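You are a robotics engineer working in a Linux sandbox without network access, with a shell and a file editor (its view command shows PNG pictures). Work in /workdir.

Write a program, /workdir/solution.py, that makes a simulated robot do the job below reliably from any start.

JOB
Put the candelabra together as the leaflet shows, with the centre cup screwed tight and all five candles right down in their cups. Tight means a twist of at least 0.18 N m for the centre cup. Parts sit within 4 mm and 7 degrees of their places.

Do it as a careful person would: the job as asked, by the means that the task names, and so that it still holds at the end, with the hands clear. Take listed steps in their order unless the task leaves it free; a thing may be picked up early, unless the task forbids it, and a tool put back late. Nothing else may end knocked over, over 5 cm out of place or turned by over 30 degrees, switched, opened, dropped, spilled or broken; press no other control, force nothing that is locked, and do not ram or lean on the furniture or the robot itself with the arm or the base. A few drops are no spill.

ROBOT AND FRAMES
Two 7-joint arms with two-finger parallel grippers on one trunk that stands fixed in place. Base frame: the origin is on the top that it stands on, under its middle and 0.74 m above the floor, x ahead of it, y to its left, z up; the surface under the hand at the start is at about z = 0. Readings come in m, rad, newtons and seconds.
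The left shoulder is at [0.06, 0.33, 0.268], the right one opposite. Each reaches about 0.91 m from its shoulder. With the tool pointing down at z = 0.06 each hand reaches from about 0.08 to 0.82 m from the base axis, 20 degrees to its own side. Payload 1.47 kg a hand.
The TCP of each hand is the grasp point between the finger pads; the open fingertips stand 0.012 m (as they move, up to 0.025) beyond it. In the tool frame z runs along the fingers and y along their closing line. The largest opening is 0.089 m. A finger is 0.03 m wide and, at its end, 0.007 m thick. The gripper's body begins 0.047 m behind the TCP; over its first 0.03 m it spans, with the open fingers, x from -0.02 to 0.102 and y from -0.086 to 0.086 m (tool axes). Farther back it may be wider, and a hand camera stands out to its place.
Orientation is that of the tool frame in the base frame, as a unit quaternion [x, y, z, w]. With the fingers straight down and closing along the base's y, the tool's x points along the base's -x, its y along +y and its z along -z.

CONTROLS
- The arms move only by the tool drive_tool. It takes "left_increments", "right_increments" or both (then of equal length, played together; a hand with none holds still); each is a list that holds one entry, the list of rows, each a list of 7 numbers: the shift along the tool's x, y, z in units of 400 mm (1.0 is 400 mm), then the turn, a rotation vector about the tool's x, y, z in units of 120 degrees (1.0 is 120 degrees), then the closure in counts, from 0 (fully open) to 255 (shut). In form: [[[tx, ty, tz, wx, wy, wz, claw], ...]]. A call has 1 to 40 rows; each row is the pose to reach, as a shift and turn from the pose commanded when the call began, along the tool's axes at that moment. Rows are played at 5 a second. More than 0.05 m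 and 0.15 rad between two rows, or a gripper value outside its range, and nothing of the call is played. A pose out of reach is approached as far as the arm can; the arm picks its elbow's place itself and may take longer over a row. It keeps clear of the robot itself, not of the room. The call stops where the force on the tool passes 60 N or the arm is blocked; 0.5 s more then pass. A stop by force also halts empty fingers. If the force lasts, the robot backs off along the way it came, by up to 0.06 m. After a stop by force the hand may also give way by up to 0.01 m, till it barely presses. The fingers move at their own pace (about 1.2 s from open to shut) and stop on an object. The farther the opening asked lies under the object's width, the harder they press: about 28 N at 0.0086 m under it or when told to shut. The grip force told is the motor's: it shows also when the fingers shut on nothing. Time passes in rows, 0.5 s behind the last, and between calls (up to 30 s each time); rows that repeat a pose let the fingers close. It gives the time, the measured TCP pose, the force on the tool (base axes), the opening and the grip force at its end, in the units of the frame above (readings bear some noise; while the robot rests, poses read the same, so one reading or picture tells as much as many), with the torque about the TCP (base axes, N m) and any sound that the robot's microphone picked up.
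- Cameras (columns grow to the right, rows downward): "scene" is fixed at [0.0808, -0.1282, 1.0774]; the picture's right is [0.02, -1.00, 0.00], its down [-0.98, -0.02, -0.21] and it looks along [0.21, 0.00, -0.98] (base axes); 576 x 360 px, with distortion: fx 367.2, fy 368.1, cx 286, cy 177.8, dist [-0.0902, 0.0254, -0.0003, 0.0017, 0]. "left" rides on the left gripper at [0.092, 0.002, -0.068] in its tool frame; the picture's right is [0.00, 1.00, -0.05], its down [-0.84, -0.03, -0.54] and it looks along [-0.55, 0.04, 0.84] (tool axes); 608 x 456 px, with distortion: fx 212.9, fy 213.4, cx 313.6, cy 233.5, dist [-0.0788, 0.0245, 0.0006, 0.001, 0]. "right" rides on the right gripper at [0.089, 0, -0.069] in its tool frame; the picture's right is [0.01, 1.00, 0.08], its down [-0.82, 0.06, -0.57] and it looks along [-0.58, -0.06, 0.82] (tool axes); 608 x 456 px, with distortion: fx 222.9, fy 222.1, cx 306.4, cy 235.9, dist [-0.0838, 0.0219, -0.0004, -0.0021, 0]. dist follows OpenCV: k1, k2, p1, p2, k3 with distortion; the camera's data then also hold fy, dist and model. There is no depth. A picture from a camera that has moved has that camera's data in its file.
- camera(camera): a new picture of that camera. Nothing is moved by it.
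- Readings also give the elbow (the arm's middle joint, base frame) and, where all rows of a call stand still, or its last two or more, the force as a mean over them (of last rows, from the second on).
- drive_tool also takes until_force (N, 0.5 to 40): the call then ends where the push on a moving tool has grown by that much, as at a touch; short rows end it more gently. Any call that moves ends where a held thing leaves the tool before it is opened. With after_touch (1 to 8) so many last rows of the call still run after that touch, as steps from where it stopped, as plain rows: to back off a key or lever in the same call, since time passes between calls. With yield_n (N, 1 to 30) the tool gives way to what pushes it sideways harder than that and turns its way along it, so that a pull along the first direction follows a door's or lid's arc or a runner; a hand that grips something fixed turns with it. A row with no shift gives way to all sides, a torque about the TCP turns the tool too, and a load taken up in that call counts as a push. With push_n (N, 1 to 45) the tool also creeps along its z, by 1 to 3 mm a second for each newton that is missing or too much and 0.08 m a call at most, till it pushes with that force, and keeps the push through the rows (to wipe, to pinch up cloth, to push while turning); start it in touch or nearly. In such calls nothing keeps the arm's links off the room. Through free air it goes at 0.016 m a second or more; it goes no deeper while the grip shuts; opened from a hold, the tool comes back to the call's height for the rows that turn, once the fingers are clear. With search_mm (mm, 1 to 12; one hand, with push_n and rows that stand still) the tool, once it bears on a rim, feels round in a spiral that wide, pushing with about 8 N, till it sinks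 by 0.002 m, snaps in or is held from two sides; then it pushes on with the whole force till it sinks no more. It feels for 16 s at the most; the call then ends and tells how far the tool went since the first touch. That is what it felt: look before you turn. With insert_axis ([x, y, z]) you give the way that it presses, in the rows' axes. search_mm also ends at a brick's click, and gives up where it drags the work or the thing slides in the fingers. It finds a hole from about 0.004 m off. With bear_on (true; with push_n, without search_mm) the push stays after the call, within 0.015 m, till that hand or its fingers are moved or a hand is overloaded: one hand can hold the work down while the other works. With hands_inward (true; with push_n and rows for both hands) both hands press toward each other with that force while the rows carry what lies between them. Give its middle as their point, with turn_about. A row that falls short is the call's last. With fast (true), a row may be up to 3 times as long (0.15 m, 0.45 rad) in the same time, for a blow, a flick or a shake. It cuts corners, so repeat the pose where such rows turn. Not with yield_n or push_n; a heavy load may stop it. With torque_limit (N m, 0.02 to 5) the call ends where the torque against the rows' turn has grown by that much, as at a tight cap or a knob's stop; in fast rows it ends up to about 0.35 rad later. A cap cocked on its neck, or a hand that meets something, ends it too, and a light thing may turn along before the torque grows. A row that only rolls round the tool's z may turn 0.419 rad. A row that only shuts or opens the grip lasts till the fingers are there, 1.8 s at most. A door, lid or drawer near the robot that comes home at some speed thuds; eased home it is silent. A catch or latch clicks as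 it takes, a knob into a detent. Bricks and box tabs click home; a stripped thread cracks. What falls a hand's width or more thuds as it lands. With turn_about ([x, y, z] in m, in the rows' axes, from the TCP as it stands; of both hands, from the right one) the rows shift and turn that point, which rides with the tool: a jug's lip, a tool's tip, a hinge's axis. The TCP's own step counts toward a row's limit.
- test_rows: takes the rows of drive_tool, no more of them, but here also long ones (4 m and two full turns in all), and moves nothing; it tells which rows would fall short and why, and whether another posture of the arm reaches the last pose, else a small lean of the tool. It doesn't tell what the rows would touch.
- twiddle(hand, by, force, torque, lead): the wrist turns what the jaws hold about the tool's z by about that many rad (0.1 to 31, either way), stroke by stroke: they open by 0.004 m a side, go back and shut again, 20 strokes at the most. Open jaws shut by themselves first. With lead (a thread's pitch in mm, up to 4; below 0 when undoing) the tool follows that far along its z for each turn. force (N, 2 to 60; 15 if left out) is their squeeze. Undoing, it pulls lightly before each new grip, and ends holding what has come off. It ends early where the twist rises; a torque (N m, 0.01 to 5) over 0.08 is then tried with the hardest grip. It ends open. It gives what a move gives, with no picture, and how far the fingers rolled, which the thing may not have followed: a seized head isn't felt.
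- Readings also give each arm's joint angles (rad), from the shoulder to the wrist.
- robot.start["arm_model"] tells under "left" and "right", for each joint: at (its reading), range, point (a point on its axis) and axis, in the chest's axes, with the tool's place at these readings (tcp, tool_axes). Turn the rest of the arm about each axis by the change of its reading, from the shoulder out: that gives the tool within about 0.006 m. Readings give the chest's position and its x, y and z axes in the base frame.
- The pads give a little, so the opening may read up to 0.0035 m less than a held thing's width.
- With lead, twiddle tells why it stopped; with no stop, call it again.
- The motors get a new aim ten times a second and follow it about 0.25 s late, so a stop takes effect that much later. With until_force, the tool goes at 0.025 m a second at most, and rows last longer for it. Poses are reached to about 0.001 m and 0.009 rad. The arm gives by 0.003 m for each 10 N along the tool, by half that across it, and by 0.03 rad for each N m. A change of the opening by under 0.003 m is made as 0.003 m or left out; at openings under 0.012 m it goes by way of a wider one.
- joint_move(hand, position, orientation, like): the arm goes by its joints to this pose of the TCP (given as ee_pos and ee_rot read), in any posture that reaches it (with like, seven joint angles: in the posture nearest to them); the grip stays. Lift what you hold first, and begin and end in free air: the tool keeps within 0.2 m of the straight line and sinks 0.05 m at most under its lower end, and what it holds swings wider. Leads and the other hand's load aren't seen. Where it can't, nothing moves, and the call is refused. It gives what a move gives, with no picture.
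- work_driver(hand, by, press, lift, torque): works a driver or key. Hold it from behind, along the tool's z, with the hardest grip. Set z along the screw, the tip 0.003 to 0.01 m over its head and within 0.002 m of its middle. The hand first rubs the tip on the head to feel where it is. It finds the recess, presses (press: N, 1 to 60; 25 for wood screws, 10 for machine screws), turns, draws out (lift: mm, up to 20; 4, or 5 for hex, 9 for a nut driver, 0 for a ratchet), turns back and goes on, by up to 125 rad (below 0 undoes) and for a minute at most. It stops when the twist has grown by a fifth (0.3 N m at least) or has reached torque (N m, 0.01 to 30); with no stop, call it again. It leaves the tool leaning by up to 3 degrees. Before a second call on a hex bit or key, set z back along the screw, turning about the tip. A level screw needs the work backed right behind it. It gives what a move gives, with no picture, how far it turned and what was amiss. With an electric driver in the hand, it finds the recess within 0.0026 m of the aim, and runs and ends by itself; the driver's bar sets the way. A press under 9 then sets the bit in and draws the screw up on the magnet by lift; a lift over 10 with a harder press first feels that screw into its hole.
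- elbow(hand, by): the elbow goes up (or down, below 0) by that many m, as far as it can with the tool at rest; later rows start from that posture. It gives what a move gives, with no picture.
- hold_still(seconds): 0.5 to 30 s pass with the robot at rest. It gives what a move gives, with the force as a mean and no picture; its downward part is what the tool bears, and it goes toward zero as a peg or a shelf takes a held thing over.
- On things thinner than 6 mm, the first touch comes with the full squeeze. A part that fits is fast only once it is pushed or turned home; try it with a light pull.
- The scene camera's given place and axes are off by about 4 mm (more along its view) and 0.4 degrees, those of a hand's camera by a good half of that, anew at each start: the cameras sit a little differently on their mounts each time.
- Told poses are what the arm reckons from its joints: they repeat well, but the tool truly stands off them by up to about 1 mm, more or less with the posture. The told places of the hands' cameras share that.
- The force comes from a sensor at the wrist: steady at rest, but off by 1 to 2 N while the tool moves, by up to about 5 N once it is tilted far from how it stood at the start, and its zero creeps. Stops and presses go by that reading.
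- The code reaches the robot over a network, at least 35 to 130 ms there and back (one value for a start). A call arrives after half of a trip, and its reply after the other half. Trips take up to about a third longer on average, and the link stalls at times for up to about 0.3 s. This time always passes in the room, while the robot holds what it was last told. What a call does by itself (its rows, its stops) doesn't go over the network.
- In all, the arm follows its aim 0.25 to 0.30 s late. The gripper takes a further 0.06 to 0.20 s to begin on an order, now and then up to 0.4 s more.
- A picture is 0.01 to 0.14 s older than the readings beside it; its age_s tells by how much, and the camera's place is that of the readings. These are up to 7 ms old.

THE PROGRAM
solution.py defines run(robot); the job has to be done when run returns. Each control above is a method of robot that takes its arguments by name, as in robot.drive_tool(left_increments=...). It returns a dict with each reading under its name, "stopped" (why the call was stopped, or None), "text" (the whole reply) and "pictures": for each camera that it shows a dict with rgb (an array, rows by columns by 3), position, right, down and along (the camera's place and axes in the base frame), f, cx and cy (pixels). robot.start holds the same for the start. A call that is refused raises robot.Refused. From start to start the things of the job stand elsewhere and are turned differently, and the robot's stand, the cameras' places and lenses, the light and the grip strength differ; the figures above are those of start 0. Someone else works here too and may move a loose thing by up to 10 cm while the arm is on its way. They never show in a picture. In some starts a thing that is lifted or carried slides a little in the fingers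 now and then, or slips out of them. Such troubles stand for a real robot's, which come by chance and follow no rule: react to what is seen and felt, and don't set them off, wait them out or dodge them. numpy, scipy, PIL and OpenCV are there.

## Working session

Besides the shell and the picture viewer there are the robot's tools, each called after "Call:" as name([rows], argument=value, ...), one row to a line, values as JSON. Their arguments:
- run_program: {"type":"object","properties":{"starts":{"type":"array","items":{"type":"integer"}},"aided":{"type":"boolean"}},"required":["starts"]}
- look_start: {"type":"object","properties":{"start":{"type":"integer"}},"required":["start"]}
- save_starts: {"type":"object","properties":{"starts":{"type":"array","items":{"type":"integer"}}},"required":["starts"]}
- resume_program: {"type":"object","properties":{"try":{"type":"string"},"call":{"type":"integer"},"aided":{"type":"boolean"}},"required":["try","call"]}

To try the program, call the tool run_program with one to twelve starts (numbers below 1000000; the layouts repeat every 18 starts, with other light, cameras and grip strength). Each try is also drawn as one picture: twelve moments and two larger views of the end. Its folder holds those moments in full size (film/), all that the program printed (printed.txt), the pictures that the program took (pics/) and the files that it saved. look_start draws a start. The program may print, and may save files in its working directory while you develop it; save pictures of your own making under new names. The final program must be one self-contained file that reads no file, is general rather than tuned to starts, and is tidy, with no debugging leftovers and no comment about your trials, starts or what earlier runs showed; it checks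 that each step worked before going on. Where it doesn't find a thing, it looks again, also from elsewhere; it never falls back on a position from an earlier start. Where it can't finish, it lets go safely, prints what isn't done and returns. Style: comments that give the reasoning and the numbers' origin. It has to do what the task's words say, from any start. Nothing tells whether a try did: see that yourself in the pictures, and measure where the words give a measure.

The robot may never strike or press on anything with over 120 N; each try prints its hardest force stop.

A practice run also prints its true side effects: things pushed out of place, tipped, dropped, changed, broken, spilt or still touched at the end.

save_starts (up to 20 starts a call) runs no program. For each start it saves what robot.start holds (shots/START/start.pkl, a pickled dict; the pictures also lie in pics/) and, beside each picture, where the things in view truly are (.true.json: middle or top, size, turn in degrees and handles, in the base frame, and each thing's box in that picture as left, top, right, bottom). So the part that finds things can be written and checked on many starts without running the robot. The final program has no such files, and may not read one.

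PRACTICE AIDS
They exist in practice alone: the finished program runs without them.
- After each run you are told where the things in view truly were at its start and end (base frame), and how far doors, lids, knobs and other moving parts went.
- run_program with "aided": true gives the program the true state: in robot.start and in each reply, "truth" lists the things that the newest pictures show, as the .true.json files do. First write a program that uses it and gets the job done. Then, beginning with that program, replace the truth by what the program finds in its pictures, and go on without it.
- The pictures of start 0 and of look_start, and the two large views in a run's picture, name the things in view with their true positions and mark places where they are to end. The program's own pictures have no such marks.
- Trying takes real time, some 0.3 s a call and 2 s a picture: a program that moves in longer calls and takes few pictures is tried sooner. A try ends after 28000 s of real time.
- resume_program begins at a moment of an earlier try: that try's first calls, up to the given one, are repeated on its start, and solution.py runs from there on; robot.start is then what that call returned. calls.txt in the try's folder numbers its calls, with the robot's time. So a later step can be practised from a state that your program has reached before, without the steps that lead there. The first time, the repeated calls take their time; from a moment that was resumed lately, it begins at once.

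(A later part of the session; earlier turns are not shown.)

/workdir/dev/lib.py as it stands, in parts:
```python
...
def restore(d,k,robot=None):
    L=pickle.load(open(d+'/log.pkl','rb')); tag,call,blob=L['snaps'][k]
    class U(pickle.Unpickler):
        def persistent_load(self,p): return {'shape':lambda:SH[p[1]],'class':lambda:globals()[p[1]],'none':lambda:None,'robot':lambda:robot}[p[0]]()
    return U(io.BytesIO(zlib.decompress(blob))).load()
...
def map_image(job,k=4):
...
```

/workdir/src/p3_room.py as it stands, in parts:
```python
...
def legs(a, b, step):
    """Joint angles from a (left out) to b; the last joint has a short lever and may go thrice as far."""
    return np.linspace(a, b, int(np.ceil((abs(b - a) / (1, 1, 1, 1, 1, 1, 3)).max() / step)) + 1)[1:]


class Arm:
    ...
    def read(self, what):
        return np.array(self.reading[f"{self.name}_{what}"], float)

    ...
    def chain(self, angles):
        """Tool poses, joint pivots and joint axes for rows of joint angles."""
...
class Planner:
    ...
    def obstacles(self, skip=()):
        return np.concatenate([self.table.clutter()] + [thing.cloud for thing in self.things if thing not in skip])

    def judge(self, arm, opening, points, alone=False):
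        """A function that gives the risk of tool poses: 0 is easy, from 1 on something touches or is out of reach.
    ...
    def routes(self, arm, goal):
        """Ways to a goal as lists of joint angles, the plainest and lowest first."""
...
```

Call:
run_program(starts=[4,1], aided=true)

```text
start 4: the program ran to its end; ended at 603 s after 250 calls; force stops 0; side effects: none; picture: runs/017_start4/film.png
truly, at the start (base frame, m): long branch middle [0.546, 0.1, 0.02], turned 59.0 degrees; spacer bead middle [0.562, -0.118, 0.01], turned 119.0 degrees; short branch middle [0.322, -0.117, 0.02], turned -133.0 degrees; drip pan middle [0.519, 0.22, 0.005], turned 72.0 degrees; drip pan middle [0.279, 0.221, 0.005], turned -86.0 degrees; drip pan middle [0.667, 0.272, 0.005], turned -52.0 degrees; drip pan middle [0.548, 0.396, 0.005], turned -3.0 degrees; red candle middle [0.227, 0.103, 0.053], turned 32.0 degrees; red candle middle [0.181, 0.065, 0.053], turned -21.0 degrees; red candle middle [0.135, 0.027, 0.053], turned 121.0 degrees; red candle middle [0.242, 0.038, 0.053], turned -19.0 degrees; red candle middle [0.196, 0.0, 0.053], turned 37.0 degrees; centre cup middle [0.29, 0.125, 0.022], turned -122.0 degrees; candelabra foot middle [0.437, 0.132, 0.08], turned -97.0 degrees; candle holder block middle [0.2, 0.042, 0.011], turned -141.0 degrees; wax taper tin middle [0.326, -0.322, 0.065], turned -156.0 degrees
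truly, at the end (base frame, m): long branch middle [0.445, 0.136, 0.115], turned 38.0 degrees; spacer bead middle [0.445, 0.136, 0.121], turned 47.0 degrees; short branch middle [0.445, 0.136, 0.153], turned -52.0 degrees; drip pan middle [0.519, 0.22, 0.005], turned 72.0 degrees; drip pan middle [0.279, 0.221, 0.005], turned -86.0 degrees; drip pan middle [0.667, 0.272, 0.005], turned -52.0 degrees; drip pan middle [0.548, 0.396, 0.005], turned -3.0 degrees; red candle middle [0.227, 0.103, 0.053], turned 32.0 degrees; red candle middle [0.181, 0.065, 0.053], turned -21.0 degrees; red candle middle [0.135, 0.027, 0.053], turned 121.0 degrees; red candle middle [0.242, 0.038, 0.053], turned -19.0 degrees; red candle middle [0.196, 0.0, 0.053], turned 37.0 degrees; centre cup middle [0.445, 0.136, 0.171], turned 42.0 degrees; wax taper tin middle [0.326, -0.322, 0.065], turned -156.0 degrees; candelabra foot middle [0.445, 0.136, 0.08], turned -142.0 degrees; candle holder block middle [0.2, 0.042, 0.011], turned -141.0 degrees
                                                                                                                                                                                                                                                                                                                                                                                                                                                                                                                                                                                                                                                                                                                                                                                                                                                                                                                                                                                                                                                                                                                                                                                                                                                                                                                                                                                                          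                                                                                                                                                                                                                                                                                                                                                                                                                                                                                                                                                                                                                                                                                                                                                                                                                                                                                                                                                                                                                                                                                                                                                              
cpu 132 calls 250 views 61

start 1: the program ran to its end; ended at 336 s after 165 calls; force stops 0; side effects: cand long is still touched; picture: runs/017_start1/film.png
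truly, at the start (base frame, m): long branch middle [0.406, 0.362, 0.012], turned 90.0 degrees; spacer bead middle [0.327, 0.246, 0.002], turned -15.0 degrees; short branch middle [0.521, -0.105, 0.012], turned 83.0 degrees; drip pan middle [0.141, 0.132, -0.004], turned 13.0 degrees; drip pan middle [0.255, 0.38, -0.004], turned -89.0 degrees; drip pan middle [0.143, 0.053, -0.004], turned -86.0 degrees; drip pan middle [0.473, 0.095, -0.004], turned -18.0 degrees; red candle middle [0.233, -0.109, 0.045], turned 75.0 degrees; red candle middle [0.248, -0.167, 0.045], turned 12.0 degrees; red candle middle [0.263, -0.225, 0.045], turned -95.0 degrees; red candle middle [0.299, -0.123, 0.045], turned -119.0 degrees; red candle middle [0.314, -0.181, 0.045], turned 124.0 degrees; centre cup middle [0.232, -0.018, 0.007], turned -87.0 degrees; leaflet middle [0.561, 0.416, 0.123], turned -83.0 degrees; candelabra foot middle [0.321, 0.108, 0.071], turned -84.0 degrees; candle holder block middle [0.277, -0.16, 0.003], turned -75.0 degrees
truly, at the end (base frame, m): long branch middle [0.223, -0.056, 0.327], turned -31.0 degrees; spacer bead middle [0.327, 0.246, 0.002], turned -15.0 degrees; short branch middle [0.521, -0.105, 0.012], turned 83.0 degrees; drip pan middle [0.42, -0.08, -0.004], turned 145.0 degrees; drip pan middle [0.255, 0.38, -0.004], turned -89.0 degrees; drip pan middle [0.579, 0.08, -0.004], turned 48.0 degrees; drip pan middle [0.473, 0.095, -0.004], turned -18.0 degrees; red candle middle [0.233, -0.109, 0.045], turned 75.0 degrees; red candle middle [0.248, -0.167, 0.045], turned 12.0 degrees; red candle middle [0.263, -0.225, 0.045], turned -95.0 degrees; red candle middle [0.299, -0.123, 0.045], turned -119.0 degrees; red candle middle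 [0.314, -0.181, 0.045], turned 124.0 degrees; centre cup middle [0.232, -0.018, 0.007], turned -87.0 degrees; candle holder block middle [0.277, -0.16, 0.003], turned -75.0 degrees; candelabra foot middle [0.321, 0.107, 0.071], turned -84.0 degrees
                                                                                                                                                                                                                                                                                                                                                                                                                                                                                                                                                                                                                                                                                                                                                                                                                                                                                                                                                                                                                                                                                                                                                                                                                                                                                                                                                                                                                                                                                                                                                                                                                                                                                                                                                                                                                                                                                                                                                                                                                                                                                                                                                                                                                                      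                                                                                                                                                                                                                                                                                                                                   
cpu 68 calls 165 views 46
```

```bash
cd /workdir; cat > dev/show.sh <<'E'
#!/bin/bash
grep -n -E '^\*|TROUBLE|Not done|Error|error' /workdir/runs/$1/printed.txt | cut -c1-${2:-170}
E
chmod +x dev/show.sh; dev/show.sh 017_start4; dev/show.sh 017_start1
```

```text
48:* candidates foot [0.52, 0.21, 0.1, 0.08] (0.5s)
49:* find foot err [ 0.  -1.5 -4. ] yaw 7.0 tilt 0.0/0 (1.1s)
59:* sight_post err [ 0.  -0.  -1.4] yaw 2.5 tilt 0.0/0 (0.7s)
60:* sight_post err [ 0.  -0.2 -1.8] yaw 0.6 tilt 0.0/0 (0.7s)
65:* calibrate left mount [-0.02  3.12  1.3 ] [ 0.31  0.34 -0.24] level -0.7 foot err [-0.  -0.2  0.3] yaw 0.4 tilt 0.0/0 (2.9s)
77:* sight_post err [0.3 0.3 0.3] yaw 0.3 tilt 0.0/0 (0.6s)
78:* sight_post err [0.3 0.3 0.3] yaw 0.3 tilt 0.0/0 (0.6s)
79:* calibrate right mount [-0.85  1.98 -2.34] [ 0.56 -0.08 -0.15] level -0.7 foot err [0.3 0.3 0.3] yaw 0.1 tilt 0.0/0 (2.6s)
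80:* candidates long branch [0.43, 0.15, 0.13, 0.13] (3.0s)
81:* candidates short branch [0.56, 0.14] (1.6s)
82:* candidates drip pan [0.8, 0.76, 0.74, 0.73, 0.61, 0.61, 0.59] (0.6s)
83:* candidates bead [0.77, 0.51] (0.5s)
84:* candidates candle [0.61, 0.56, 0.56, 0.52, 0.51, 0.34, 0.23, 0.14] (1.0s)
85:* candidates centre cup [0.53, 0.33, 0.22, 0.21] (2.2s)
92:* identify centre cup 0.68 err [-0.5  0.1  0.8] tilt 0.0/0 (2.5s)
93:* find long branch err [-1.1 -0.9  0.8] yaw 1.2 tilt 0.0/0; short branch err [-0.6  0.1  0.8] yaw 1.4 tilt 0.0/0; drip pan err [ 0.   1.7 -0.2] tilt 0.0/0; drip pan er
105:* sight_post err [0.4 0.1 0.3] yaw 1.5 tilt 0.0/0 (0.5s)
106:* rehearse [0.19, 0.09, 0.07, 0.36, 0.12, 0.12, 0.09, 0.06, 0.07, 0.11, 0.1, 0.15, 0.18] (6.4s)
107:* rehearse [0.19, 0.09, 0.07, 0.8, 0.12, 0.12, 0.09, 0.06, 0.07, 0.11, 0.1, 0.15, 0.18] (6.3s)
108:* ==== advance long branch after call 88 [snap 0]
109:* plan #0 long branch left slant 0 from [ 0.54  0.1  -0.  ] to [0.44 0.13 0.09] final True (0.1s)
114:* track long branch 0.67 err [-0.7  0.4  0.8] yaw 0.7 tilt 0.0/0 (0.1s)
122:* sight_held long branch agree 0.56 moved [-1.   0.6  0. ] [ 0.2  0.2 -0. ] err [-0.   1.   0.3] yaw 0.3 tilt 0.3/0 (0.2s)
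123:* track foot 0.66 err [ 0.2 -0.1  0.3] yaw 1.5 tilt 0.0/0 (0.1s)
126:* lower long branch True calls 1 off(tool) [-0.1  0.2 -0.7] (0.0s)
130:* track foot 0.69 err [ 0.2 -0.2  0.3] yaw 0.5 tilt 0.0/0 (0.0s)
131:* gauge long branch rise -0.2 agree 0.58 err [0.2 0.8 0.8] yaw 0.3 tilt 0.0/0 (0.2s)
132:* ==== advance bead after call 104 [snap 1]
133:* plan #1 bead left slant 0 from [ 0.56 -0.12 -0.  ] to [0.44 0.13 0.11] final True (0.2s)
139:* track bead 0.78 err [-1.7  0.4  0.8] tilt 0.0/0 (0.0s)
147:* sight_held bead agree 0.82 moved [-1.4  0.4 -0. ] [-0.1 -0.6  0. ] err [-1.6  2.1  0. ] tilt 0.7/0 (0.1s)
148:* track foot 0.61 err [ 0.3 -0.8  0.3] yaw 0.5 tilt 0.0/0 (0.1s)
152:* lower bead True calls 2 off(tool) [-1.   0.4  0.5] (0.0s)
156:* track foot 0.58 err [-0.1  0.4  0.3] yaw 0.5 tilt 0.0/0 (0.1s)
157:* gauge bead rise 0.5 agree 0.81 err [-0.1  0.4  0.8] tilt 0.0/0 (0.2s)
158:* ==== advance short branch after call 122 [snap 2]
159:* plan #2 short branch left slant 0 from [ 0.32 -0.12 -0.  ] to [0.44 0.13 0.13] final True (0.1s)
167:* track short branch 0.66 err [-0.3  0.5  0.8] yaw 0.7 tilt 0.0/0 (0.1s)
176:* sight_held short branch agree 0.43 moved [-0.4 -0.2  3.8] [-2.2 -0.1  0.7] err [-1.7 -0.1  1.3] yaw 0.4 tilt 2.0/0 (0.2s)
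177:* track foot 0.61 err [-0.6  0.1  0.3] yaw 0.4 tilt 0.0/0 (0.1s)
180:* lower short branch True calls 1 off(tool) [-0.4 -0.  -1.7] (0.0s)
184:* track foot 0.60 err [-0.4  0.5  0.3] yaw 0.5 tilt 0.0/0 (0.1s)
185:* gauge short branch rise 0.5 agree 0.64 err [-0.4  0.5  0.8] yaw -0.2 tilt 0.0/0 (0.2s)
186:* ==== advance centre cup after call 142 [snap 3]
187:* plan #3 centre cup right slant 0 from [ 0.29  0.13 -0.  ] to [0.44 0.13 0.15] final True (6.9s)
194:* track centre cup 0.75 err [-1.4  0.4  0.8] tilt 0.0/0 (0.0s)
212:* sight_held centre cup agree 0.62 moved [ 0.   0.2 -0. ] [0.2 1.3 0. ] err [0.9 1.1 1.3] tilt 1.5/0 (0.1s)
213:* track foot 0.63 err [-0.2  0.7  0.3] yaw 0.5 tilt 0.0/0 (0.2s)
216:* lower centre cup True calls 1 off(tool) [-0.6 -0.  -4.9] (0.0s)
240:* track foot 0.15 err [-0.2  0.1  0.3] yaw -41.5 tilt 0.0/0 (0.1s)
241:* gauge centre cup rise 1.2 agree 0.66 err [-0.2  0.7  0.8] tilt 0.0/0 (0.3s)
242:* ==== advance drip pan after call 190 [snap 4]
243:* plan #4 drip pan left slant 0 from [ 0.52  0.22 -0.  ] to [0.43 0.02 0.11] final True (7.8s)
254:* track drip pan 0.86 err [-1.2 -0.4 -0.2] tilt 0.0/0 (0.0s)
256:  TROUBLE the left hand met something on its way to the drip pan [snap 5]
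258:* ==== advance drip pan after call 202 [snap 6]
259:* plan #4 drip pan left slant 0 from [ 0.52  0.22 -0.  ] to [0.43 0.02 0.11] final True (0.3s)
263:* track drip pan 0.85 err [-1.5 -0.5 -0.2] tilt 0.0/0 (0.0s)
265:  TROUBLE the left hand met something on its way to the drip pan [snap 7]
267:* ==== advance drip pan after call 207 [snap 8]
268:* plan #4 drip pan left slant 0 from [ 0.52  0.22 -0.  ] to [0.43 0.02 0.11] final True (8.1s)
272:* track drip pan 0.84 err [-1.2 -0.5 -0.2] tilt 0.0/0 (0.0s)
274:  TROUBLE the left hand met something on its way to the drip pan [snap 9]
276:* ==== advance drip pan after call 212 [snap 10]
277:* plan #4 drip pan left slant 0 from [ 0.52  0.22 -0.  ] to [0.43 0.02 0.11] final True (7.9s)
281:* track drip pan 0.86 err [-1.1 -0.6 -0.2] tilt 0.0/0 (0.0s)
283:  TROUBLE the left hand met something on its way to the drip pan [snap 11]
285:* ==== advance drip pan after call 217 [snap 12]
286:* plan #4 drip pan left slant 0 from [ 0.52  0.22 -0.  ] to [0.43 0.02 0.11] final True (7.8s)
290:* track drip pan 0.84 err [-1.3 -0.4 -0.2] tilt 0.0/0 (0.0s)
292:  TROUBLE the left hand met something on its way to the drip pan [snap 13]
294:* ==== advance drip pan after call 222 [snap 14]
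295:* plan #4 drip pan left slant 0 from [ 0.52  0.22 -0.  ] to [0.43 0.02 0.11] final True (7.6s)
299:* track drip pan 0.85 err [-1.3 -0.7 -0.2] tilt 0.0/0 (0.0s)
301:  TROUBLE the left hand met something on its way to the drip pan [snap 15]
303:* ==== advance drip pan after call 227 [snap 16]
304:* plan #4 drip pan left slant 0 from [ 0.52  0.22 -0.  ] to [0.43 0.02 0.11] final True (8.3s)
308:* track drip pan 0.85 err [-1.2 -0.6 -0.2] tilt 0.0/0 (0.0s)
310:  TROUBLE the left hand met something on its way to the drip pan [snap 17]
312:* ==== advance drip pan after call 232 [snap 18]
313:* plan #4 drip pan left slant 0 from [ 0.52  0.22 -0.  ] to [0.43 0.02 0.11] final True (8.3s)
317:* track drip pan 0.83 err [-1.2 -0.7 -0.2] tilt 0.0/0 (0.1s)
319:  TROUBLE the left hand met something on its way to the drip pan [snap 19]
321:* ==== advance drip pan after call 237 [snap 20]
322:* plan #4 drip pan left slant -12 from [ 0.52  0.22 -0.  ] to [ 0.34 -0.04 -0.  ] final False (8.4s)
326:* track drip pan 0.86 err [-1.2 -0.4 -0.2] tilt 0.0/0 (0.0s)
328:  TROUBLE the left hand met something on its way to the drip pan [snap 21]
330:* ==== advance drip pan after call 242 [snap 22]
331:* plan #4 drip pan left slant -30 from [ 0.52  0.22 -0.  ] to [ 0.42 -0.08 -0.  ] final False (8.0s)
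335:* track drip pan 0.87 err [-1.5 -0.3 -0.2] tilt 0.0/0 (0.0s)
337:  TROUBLE the left hand met something on its way to the drip pan [snap 23]
339:Not done: the left hand met something on its way to the drip pan
54:* candidates foot [0.46, 0.22, 0.15, 0.1] (0.5s)
55:* find foot err [3.5 1.5 5. ] yaw -6.0 tilt 0.0/0 (1.4s)
66:* sight_post err [ 0.4 -0.2 -0.1] yaw -3.8 tilt 0.0/0 (0.7s)
67:* sight_post err [ 0.3 -0.3 -0.3] yaw -1.7 tilt 0.0/0 (0.8s)
72:* calibrate left mount [-1.42 -0.22 -3.33] [ 0.45 -0.34  0.3 ] level -9.3 foot err [ 0.4 -0.4  0.7] yaw -1.4 tilt 0.0/0 (2.8s)
85:* sight_post err [0.5 0.6 0.7] yaw -2.1 tilt 0.0/0 (0.6s)
86:* sight_post err [0.4 0.6 0.7] yaw -2.3 tilt 0.0/0 (0.6s)
87:* calibrate right mount [ 1.81  2.93 -6.94] [ 0.46  0.12 -0.13] level -9.3 foot err [0.4 0.7 0.7] yaw -2.1 tilt 0.0/0 (2.6s)
88:* candidates long branch [0.55, 0.15, 0.14, 0.11] (3.6s)
89:* candidates short branch [0.57, 0.16] (1.6s)
90:* candidates drip pan [0.86, 0.86, 0.86, 0.85, 0.69, 0.68, 0.68] (0.6s)
91:* candidates bead [0.78, 0.52] (0.6s)
92:* candidates candle [0.6, 0.57, 0.57, 0.56, 0.56, 0.05, 0.04, -0.03] (1.0s)
93:* candidates centre cup [0.31, 0.21, 0.17, 0.11] (1.4s)
104:* identify centre cup 0.46 err [0.9 0.2 0.7] tilt 90.0/90 (2.7s)
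105:* find long branch err [0.6 0.8 0.2] yaw -1.0 tilt 0.0/0; short branch err [1.2 0.  0.2] yaw -0.6 tilt 0.0/0; drip pan err [0.  1.  0.2] tilt 0.0/0; drip pan err [-1.
114:* sight_post err [0.2 0.6 0.7] yaw -3.7 tilt 0.0/0 (0.4s)
115:* rehearse [0.66, 0.77, 0.07, 0.41, 0.15, 0.59, 0.43, 0.21, 0.19, 0.09, 0.11, 0.12, 0.13] (5.6s)
116:* rehearse [0.66, 0.09, 0.07, 0.4, 0.26, 1.12, 0.55, 0.21, 0.19, 0.09, 0.11, 0.12, 0.13] (5.3s)
117:* ==== advance drip pan after call 97 [snap 0]
118:* plan #5 drip pan right slant -30 from [ 0.14  0.13 -0.01] to [ 0.42 -0.08 -0.01] final False (5.2s)
125:* track drip pan 0.86 err [-0.6 -0.6  0.2] tilt 0.0/0 (0.0s)
129:  TROUBLE the right hand was held up [snap 1]
146:* candidates drip pan [0.85, 0.68] (0.2s)
147:* find drip pan err [3.3 1.3 0.2] tilt 0.0/0 (0.3s)
148:* ==== advance drip pan after call 122 [snap 2]
149:* plan #5 drip pan right slant 0 from [ 0.15  0.12 -0.01] to [ 0.42 -0.08 -0.01] final False (5.3s)
153:* track drip pan 0.90 err [-0.2  1.   0.2] tilt 0.0/0 (0.0s)
164:* ==== advance drip pan after call 135 [snap 3]
165:* plan #6 drip pan right slant -12 from [ 0.14  0.05 -0.01] to [ 0.58  0.08 -0.01] final False (4.2s)
171:* track drip pan 0.87 err [ 0.1 -0.   0.2] tilt 0.0/0 (0.0s)
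181:* ==== advance long branch after call 149 [snap 4]
182:* plan #0 long branch right slant 22 from [ 0.41  0.36 -0.01] to [ 0.5  -0.36 -0.01] final False (2.6s)
188:* track long branch 0.70 err [ 0.5 -0.2  0.2] yaw -0.3 tilt 0.0/0 (0.1s)
192:  TROUBLE no free way for the right hand [snap 5]
194:  TROUBLE no free way for the right hand [snap 6]
195:Not done: no free way for the right hand
```

```bash
cd /workdir && sed -n '188,240p;254,257p' runs/017_start4/printed.txt | cut -c1-270 | sed 's/ q \[[^]]*\]//'
```

```text
    [143] open_to<pick<advance r [ 276.2 -408.2  620.1] e [0.1 0.4 0.1] yaw -108.1 lean 0.1 F [ 0.  -0.1  0. ] M [0.02 0.   0.01] op 48.8 t 285.9  
    [144] travel<park<make_room l [360.4 439.6 340.2] e [-0.3  0.1  0.2] yaw -68.2 lean 0.3 F [-0.1  0.1  0. ] M [ 0.01 -0.01  0.  ] op 52.4 t 288.2  
    [145] travel<pick<advance r [ 459.2 -167.   457. ] e [-0.   0.1 -0.2] yaw -155.2 lean 0.2 F [ 0.1 -0.1 -0.1] M [0.02 0.01 0.  ] op 48.8 t 290.8  
    [146] travel<pick<advance r [288.9 125.2 229.5] e [-0.6  0.1 -0.5] yaw 157.5 lean 0.3 F [0.2 0.  0. ] M [-0.01  0.03  0.  ] op 48.8 t 293.3  
    [147] travel<pick<advance r [290.1 125.2 111.6] e [ 0.6  0.1 -0.8] yaw 157.5 lean 0.3 F [ 0.2 -0.1  0. ] M [0.01 0.03 0.01] op 48.8 t 294.4  
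  [148] look 47 right
* track centre cup 0.75 err [-1.4  0.4  0.8] tilt 0.0/0 (0.0s)
    [149] feel<pick<advance r [288.4 125.2  52.4] e [-0.2 -0.2  0. ] yaw 157.5 lean 0.1 F [ 0.2 -0.1  0. ] M [0.02 0.02 0.  ] op 48.8 t 298.3  
    [150] open_to<pick<advance r [288.4 125.1  52.3] e [-0.2 -0.3 -0.1] yaw 157.5 lean 0.3 F [ 0.2 -0.3  0.1] M [0.02 0.03 0.01] op 28.4 t 299.9  
    [151] move<pick<advance r [288.3 125.  112.7] e [-0.3 -0.4  0.3] yaw 157.5 lean 0.2 F [ 0.2 -0.1 -1.3] M [0.02 0.03 0.01] op 28.4 t 301.5  
    [152] travel<park<make_room l [360.4 439.4 420.2] e [-0.  -0.2  0.2] yaw -68.5 lean 0.3 F [-0.1 -0.5  0.3] M [ 0.07 -0.02  0.  ] op 52.4 t 303.7  
    [153] travel<park<make_room l [255.7 231.3 443.6] e [-0.  -0.2 -0.4] yaw -115.1 lean 0.2 F [ 0.2 -0.2  0.7] M [0.05 0.02 0.  ] op 52.4 t 305.4  
    [154] travel<park<make_room l [ 94.5 214.3 443.3] e [ 0.2 -0.2  0.1] yaw -162.1 lean 0.2 F [0.  0.  0.3] M [0.   0.   0.01] op 52.4 t 306.9  
    [155] travel<park<make_room l [ 44.9 304.3 419.4] e [-0.1  0.1 -0.6] yaw 151.6 lean 0.2 F [-0.2 -0.1  0.4] M [ 0.02 -0.03  0.01] op 52.4 t 308.8  
    [156] travel<park<make_room l [ 44.9 304.2 420.2] e [-0.1  0.1  0.2] yaw 59.9 lean 0.3 F [-0.2  0.   0.6] M [ 0.02 -0.03  0.01] op 52.4 t 311.3  
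    [157] travel<park<make_room l [-55.3 130.3 419.9] e [-0.3 -0.6 -0.1] yaw 60.0 lean 0.3 F [-0.1  0.1  0.5] M [ 0.01 -0.01  0.01] op 52.4 t 312.8  
    [158] travel<park<make_room l [-54.7 130.8 340.3] e [ 0.3 -0.1  0.3] yaw 60.0 lean 0.3 F [ 0.1 -0.3  0.5] M [0.05 0.02 0.01] op 52.4 t 313.9  
    [159] travel<insert<advance r [288.2 124.9 289.8] e [-0.1 -0.1 -0.2] yaw 157.5 lean 0.2 F [ 0.  -0.1 -1. ] M [ 0.02 -0.01  0.01] op 28.4 t 315.4  
    [160] travel<insert<advance r [367.  120.9 291.7] e [ 0.1 -0.2 -0.5] yaw -92.6 lean 0.3 F [ 0.1  0.  -1.7] M [-0.01  0.01 -0.01] op 28.4 t 318.4  
    [161] travel<insert<advance r [446.6 102.2 290.3] e [0.2 0.3 0.3] yaw 16.9 lean 0.0 F [ 0.  -0.1 -1.1] M [0.01 0.   0.  ] op 28.4 t 321.4  
    [162] travel<insert<advance r [446.7 102.3 259.2] e [0.3 0.4 0.8] yaw 16.8 lean 0.0 F [ 0.1  0.  -1.1] M [0.   0.01 0.  ] op 28.4 t 322.3  
  [163] look 48 right
    [164] travel<insert<advance r [429.1 158.9 258.8] e [ 0.3 -0.3  0.4] yaw 16.8 lean 0.1 F [-0.1 -0.1 -1.3] M [ 0.03 -0.01  0.  ] op 28.4 t 323.4  
  [165] look 49 right
* sight_held centre cup agree 0.62 moved [ 0.   0.2 -0. ] [0.2 1.3 0. ] err [0.9 1.1 1.3] tilt 1.5/0 (0.1s)
* track foot 0.63 err [-0.2  0.7  0.3] yaw 0.5 tilt 0.0/0 (0.2s)
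    [166] travel<insert<advance r [437.7 130.3 233.3] e [-0.1  0.1 -0.2] yaw 16.8 lean 1.4 F [ 0.1 -0.1 -1. ] M [0.01 0.01 0.01] op 28.4 t 325.2  
    [167] feel<lower<insert r [438.3 130.3 206.4] e [0.5 0.1 2.4] yaw 16.8 lean 1.3 F [ 0.7  0.1 -2. ] M [ 0.    0.01 -0.01] op 28.4 t 329.8 STOP stopped in row 20 (right hand): the force on the tool changed by as mu {'stopped in r
* lower centre cup True calls 1 off(tool) [-0.6 -0.  -4.9] (0.0s)
    [168] open_to<screw<advance r [437.9 130.1 206.3] e [ 0.1 -0.1 -0.1] yaw 16.8 lean 1.3 F [ 0.1 -0.4 -0.4] M [0.05 0.02 0.01] op 38.9 t 330.9  
    [169] move<screw<advance r [437.3 130.4 206.7] e [-0.5 -0.3  0.4] yaw 16.9 lean 0.2 F [ 0.  -0.2 -0.2] M [0.04 0.   0.01] op 38.9 t 331.9  
    [170] <genexpr><screw<advance r [437.3 130.2 204.7] e [0. 0. 0.] yaw -163.7 lean 0.4 F [ 0.5 -0.2 -0.1] M [0.02 0.07 0.  ] op 43.9 t 374.0  {'fingers rolled': 12.566, 'strokes': 5}
    [171] <genexpr><screw<advance r [437.7 130.4 202. ] e [0. 0. 0.] yaw -161.7 lean 0.9 F [ 0.4 -0.1  0. ] M [0.02 0.05 0.01] op 43.9 t 433.5 STOP the twist at the wrist rose to the torque asked for {'fingers rolled': 11.729, 'str
    [172] open_to<screw<advance r [437.7 130.4 202. ] e [0. 0. 0.] yaw -161.7 lean 0.9 F [ 0.5 -0.2  0.1] M [0.   0.06 0.02] op 28.4 t 435.1  
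    [173] screw<advance<persist r [437.7 130.4 202. ] e [0. 0. 0.] yaw -165.6 lean 0.9 F [ 0.5 -0.4 -0.1] M [0.03 0.05 0.14] op 28.4 t 436.3  
    [174] screw<advance<persist r [437.7 130.4 202. ] e [0. 0. 0.] yaw -169.3 lean 0.9 F [ 0.7 -0.1  0. ] M [0.02 0.1  0.23] op 28.4 t 437.5  
    [175] screw<advance<persist r [437.8 130.4 202. ] e [0.1 0.  0. ] yaw -173.3 lean 0.9 F [ 0.6 -0.3  0.1] M [0.03 0.04 0.19] op 28.4 t 438.7  
    [176] screw<advance<persist r [437.5 130.6 202. ] e [-0.2  0.2  0. ] yaw -177.4 lean 0.9 F [ 0.1 -0.6  0.2] M [0.04 0.07 0.19] op 28.4 t 439.9  
    [177] screw<advance<persist r [437.4 130.8 202. ] e [-0.3  0.4  0. ] yaw 178.6 lean 0.8 F [0.3 0.4 0. ] M [0.07 0.08 0.17] op 28.4 t 441.0  
    [178] screw<advance<persist r [438.  129.4 202.1] e [ 0.3 -1.   0.1] yaw 174.5 lean 0.8 F [-0.3 -2.6  0.6] M [0.04 0.06 0.16] op 28.4 t 442.2  
    [179] screw<advance<persist r [437.3 131.  202. ] e [-0.4  0.6  0. ] yaw 170.4 lean 0.8 F [0.2 2.3 0.1] M [-0.02  0.03  0.15] op 28.4 t 443.4  
    [180] screw<advance<persist r [437.9 129.9 201.9] e [ 0.2 -0.5 -0.1] yaw 166.6 lean 0.7 F [ 0.9 -0.3  0. ] M [-0.04  0.03  0.14] op 28.4 t 444.6  
    [181] screw<advance<persist r [437.9 130.  201.9] e [ 0.2 -0.4 -0.1] yaw 162.5 lean 0.7 F [ 0.6 -0.7  0.2] M [0.09 0.09 0.12] op 28.4 t 445.8  
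    [182] screw<advance<persist r [437.5 130.5 201.9] e [-0.2  0.1 -0.1] yaw 158.4 lean 0.6 F [-0.5  0.8  0. ] M [0.21 0.03 0.14] op 28.4 t 446.9  
    [183] screw<advance<persist r [438.  130.  201.9] e [ 0.3 -0.4 -0.1] yaw 154.6 lean 0.8 F [ 1.2 -0.8  0.1] M [0.05 0.11 0.14] op 28.4 t 448.1  
    [184] screw<advance<persist r [437.4 130.8 201.9] e [-0.3  0.4 -0.1] yaw 150.5 lean 0.8 F [-0.3  0.9  0. ] M [0.01 0.01 0.13] op 28.4 t 449.3  
    [185] screw<advance<persist r [438.1 129.7 202. ] e [ 0.4 -0.7  0. ] yaw 146.2 lean 0.7 F [ 1.2 -2.4  0.3] M [-0.03  0.05  0.14] op 28.4 t 450.5  
    [186] screw<advance<persist r [437.3 130.7 201.9] e [-0.4  0.3 -0.1] yaw 142.7 lean 0.7 F [-0.1  1.  -0.1] M [0.05 0.08 0.16] op 28.4 t 451.7  
    [187] screw<advance<persist r [437.7 130.6 201.9] e [ 0.   0.2 -0.1] yaw 138.5 lean 0.5 F [ 0.7 -0.7 -0.2] M [0.21 0.02 0.11] op 28.4 t 452.9  
    [188] open_to<let_go<advance r [437.8 130.7 201.8] e [ 0.1  0.3 -0.2] yaw 138.5 lean 1.0 F [ 0.6 -0.2 -0.1] M [0.03 0.08 0.  ] op 48.8 t 454.4  
    [189] move<let_go<advance r [438.1 130.3 272.1] e [-0.7 -0.3  0.1] yaw 138.5 lean 1.0 F [ 0.5 -0.2 -0.2] M [0.03 0.07 0.02] op 48.8 t 456.0  
  [190] look 50 right
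* track foot 0.15 err [-0.2  0.1  0.3] yaw -41.5 tilt 0.0/0 (0.1s)
* track drip pan 0.86 err [-1.2 -0.4 -0.2] tilt 0.0/0 (0.0s)
    [201] feel<pick<advance l [522.1 217.1  89.6] e [0. 0. 0.] yaw -157.4 lean 0.7 F [-1.1  0.4  2.5] M [ 0.   -0.02  0.02] op 75.2 t 483.3 STOP stopped in row 2 (left hand): the force on the tool changed by as much {'stopped in ro
  TROUBLE the left hand met something on its way to the drip pan [snap 5]
    [202] move<free_hands<persist l [521.8 218.8 149.8] e [0.4 1.3 0.2] yaw -157.5 lean 1.1 F [-0.2 -0.4  0.3] M [ 0.06 -0.04  0.01] op 75.2 t 485.7  
```

View /workdir/runs/017_start4/film.png

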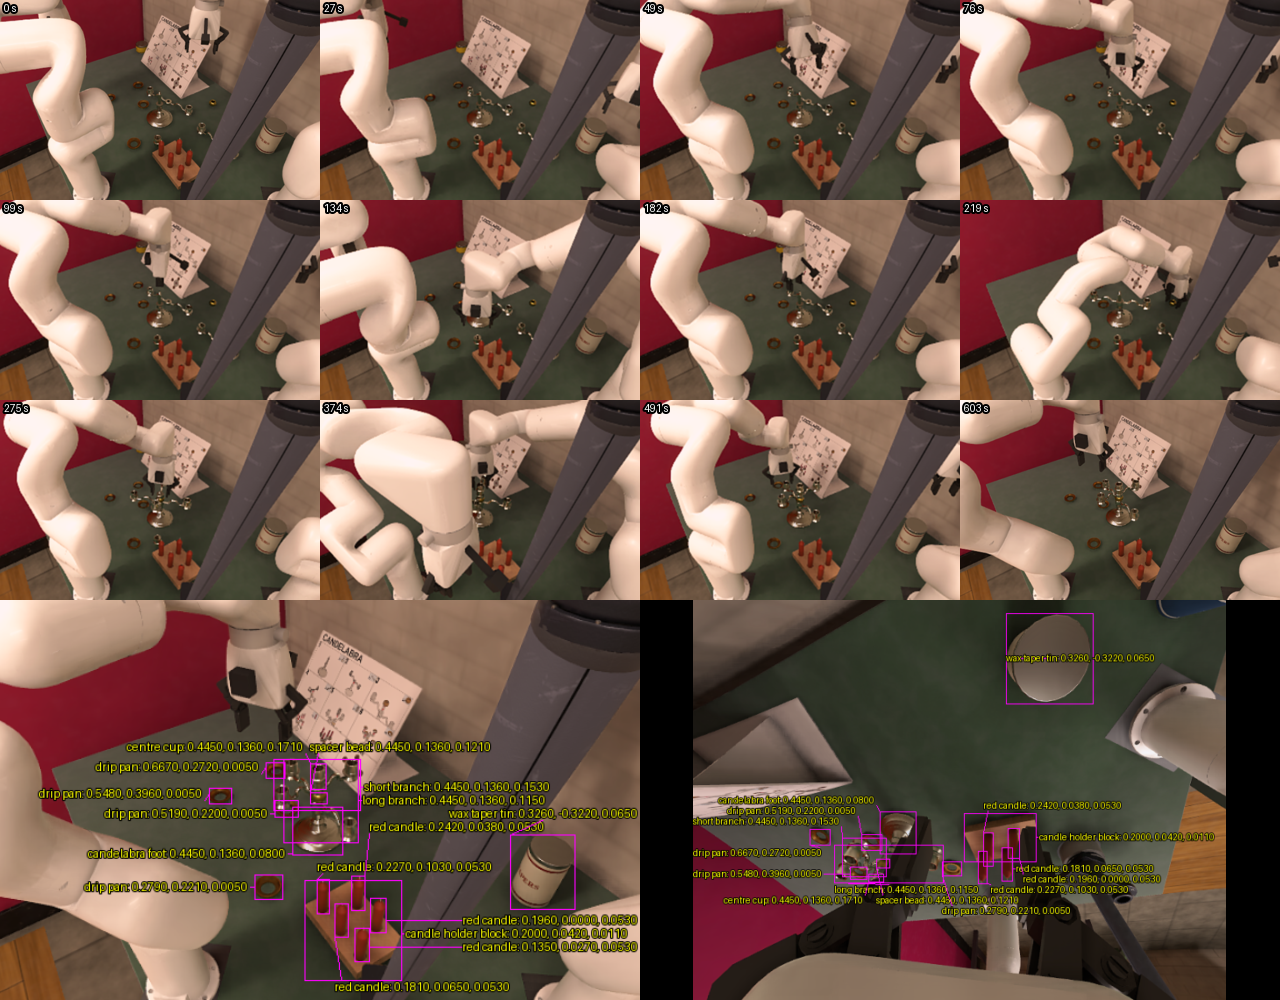

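```bash
cd /workdir && sed -n '126,129p;182,195p' runs/017_start1/printed.txt | cut -c1-250; cat > /tmp/a.py <<'E'
exec(open('dev/lib.py').read())
job,x=restore('runs/017_start1',5)
arm,goal=x['arm'],x['goal']
risk = job.judge(arm, arm.opening, job.obstacles([arm.held]))
for k,route in enumerate(job.routes(arm, goal)):
    angles = np.concatenate([route[:1]] + [legs(a, b, 0.06) for a, b in zip(route, route[1:])])
    risks = risk(arm.chain(angles)[0], angles)
    if k<6: print('   ',risks.round(1)[::2])
job,x=restore('runs/017_start1',4)
cv2.imwrite('/tmp/h.png',map_image(job,6))
E
python3 /tmp/a.py
```

```text
    [104] feel<pick<advance r [146.3 137.6  19.3] e [-0.5 -0.2 -0.6] yaw -134.8 lean 30.1 F [-0.1  0.   0. ] M [-0.02 -0.01 -0.03] op 74.8 q [1.2 0.7 0.1 1.7 0.2 1.2 0.4] t 200.9  
    [105] open_to<pick<advance r [147.2 138.9  21.1] e [0.4 1.1 1.2] yaw -135.1 lean 29.9 F [0.1 0.9 2.5] M [-0.06 -0.03 -0.03] op 54.8 q [1.2 0.7 0.1 1.7 0.2 1.2 0.4] t 202.5  
    [106] move<pick<advance r [146.4 137.6  60.1] e [0. 0. 0.] yaw -135.2 lean 30.1 F [ 0.3 -0.2 -0.2] M [-0.01  0.06 -0.06] op 16.7 q [1.2 0.6 0.1 1.7 0.2 1.3 0.4] t 203.5 STOP stopped in row 3 (right hand): the held thing left the tool; the comma {
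  TROUBLE the right hand was held up [snap 1]
* plan #0 long branch right slant 22 from [ 0.41  0.36 -0.01] to [ 0.5  -0.36 -0.01] final False (2.6s)
    [150] open_to<pick<advance r [561.5  80.3  86.4] e [-0.1  0.2  0. ] yaw -0.2 lean 11.8 F [ 0.2 -0.1 -0.3] M [0.01 0.02 0.  ] op 51.9 q [ 0.7  0.6  0.   1.6 -0.2  0.8 -2.3] t 305.0  
    [151] travel<pick<advance r [561.7  80.7 230.4] e [0.2 0.4 0.4] yaw -0.2 lean 11.9 F [0.3 0.2 0. ] M [-0.04  0.05 -0.01] op 51.9 q [ 0.7  0.5  0.1  1.4 -0.2  1.1 -2.3] t 306.2  
    [152] travel<pick<advance r [405.5 332.6 230. ] e [-0.6  0.5 -0. ] yaw -91.2 lean 21.8 F [ 0.3 -0.2 -0.3] M [0.06 0.05 0.02] op 51.9 q [ 1.   0.8  0.   1.   0.2  1.  -0.6] t 308.9  
    [153] travel<pick<advance r [406.3 332.   78.4] e [ 0.2 -0.1  0.4] yaw -91.0 lean 21.9 F [ 0.1 -0.6 -0.8] M [0.14 0.04 0.02] op 51.9 q [ 1.   0.9  0.   1.2  0.2  0.7 -0.7] t 310.1  
  [154] look 45 right
* track long branch 0.70 err [ 0.5 -0.2  0.2] yaw -0.3 tilt 0.0/0 (0.1s)
    [155] feel<pick<advance r [406.7 353.7  22.8] e [0.2 0.2 0.4] yaw -90.5 lean 21.9 F [ 0.4 -0.6 -0.4] M [0.12 0.05 0.01] op 51.9 q [ 1.   1.1  0.1  1.   0.2  0.7 -0.7] t 313.9  
    [156] open_to<pick<advance r [406.5 353.8  22.3] e [ 0.   0.3 -0.1] yaw -90.5 lean 21.9 F [-0.4 -1.1  0.2] M [0.05 0.02 0.05] op 31.9 q [ 1.   1.1  0.1  1.   0.2  0.7 -0.7] t 315.4  
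    [157] move<pick<advance r [405.8 353.   82.2] e [-0.7 -0.5 -0.2] yaw -90.4 lean 21.8 F [ 0.4 -0.1 -3.6] M [0.03 0.06 0.02] op 31.9 q [ 1.   1.   0.   1.1  0.2  0.8 -0.6] t 316.8  
  TROUBLE no free way for the right hand [snap 5]
    [158] move<free_hands<persist r [405.9 352.4 141.8] e [ 0.1 -0.6 -0.4] yaw -90.4 lean 21.8 F [ 0.4 -0.1 -3.9] M [0.04 0.06 0.02] op 31.9 q [ 1.   0.9  0.   1.   0.2  0.9 -0.6] t 320.1  
  TROUBLE no free way for the right hand [snap 6]
Not done: no free way for the right hand
    [ 383.6  346.8  288.   240.4  222.3  263.2  366.5  539.3  786.1 1094.3 1431. ]
    [383.6   0.    0.    2.3   3.4   3.5   0.    0.    0.    0.5   2.4   0.    0.    0.    0.  607.1]
    [383.6   0.    0.    0.    0.9   3.5   3.5   0.    0.    0.    0.    1.8   0.    0.    0.    0.    0.    0.  671.7]
    [ 383.6  353.4  290.9  208.5  123.5   52.5   55.2  133.4  216.1  272.7  280.9  274.5  222.7  141.7  179.7  390.9  653.2  949.9 1268.5 1600.8]
    [ 383.6    0.     0.     0.6    3.4    3.5    3.4    0.     0.     0.     0.     0.     0.     0.     0.     0.     0.     0.     0.     0.     0.     0.    81.5 1600.8]
    [ 383.6    0.     0.     0.     0.     2.4    3.2    3.5    0.2    0.     0.     0.     0.     0.     0.     0.     0.     0.     0.     0.     0.     0.     0.     0.     0.   131.9 1600.8]
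```

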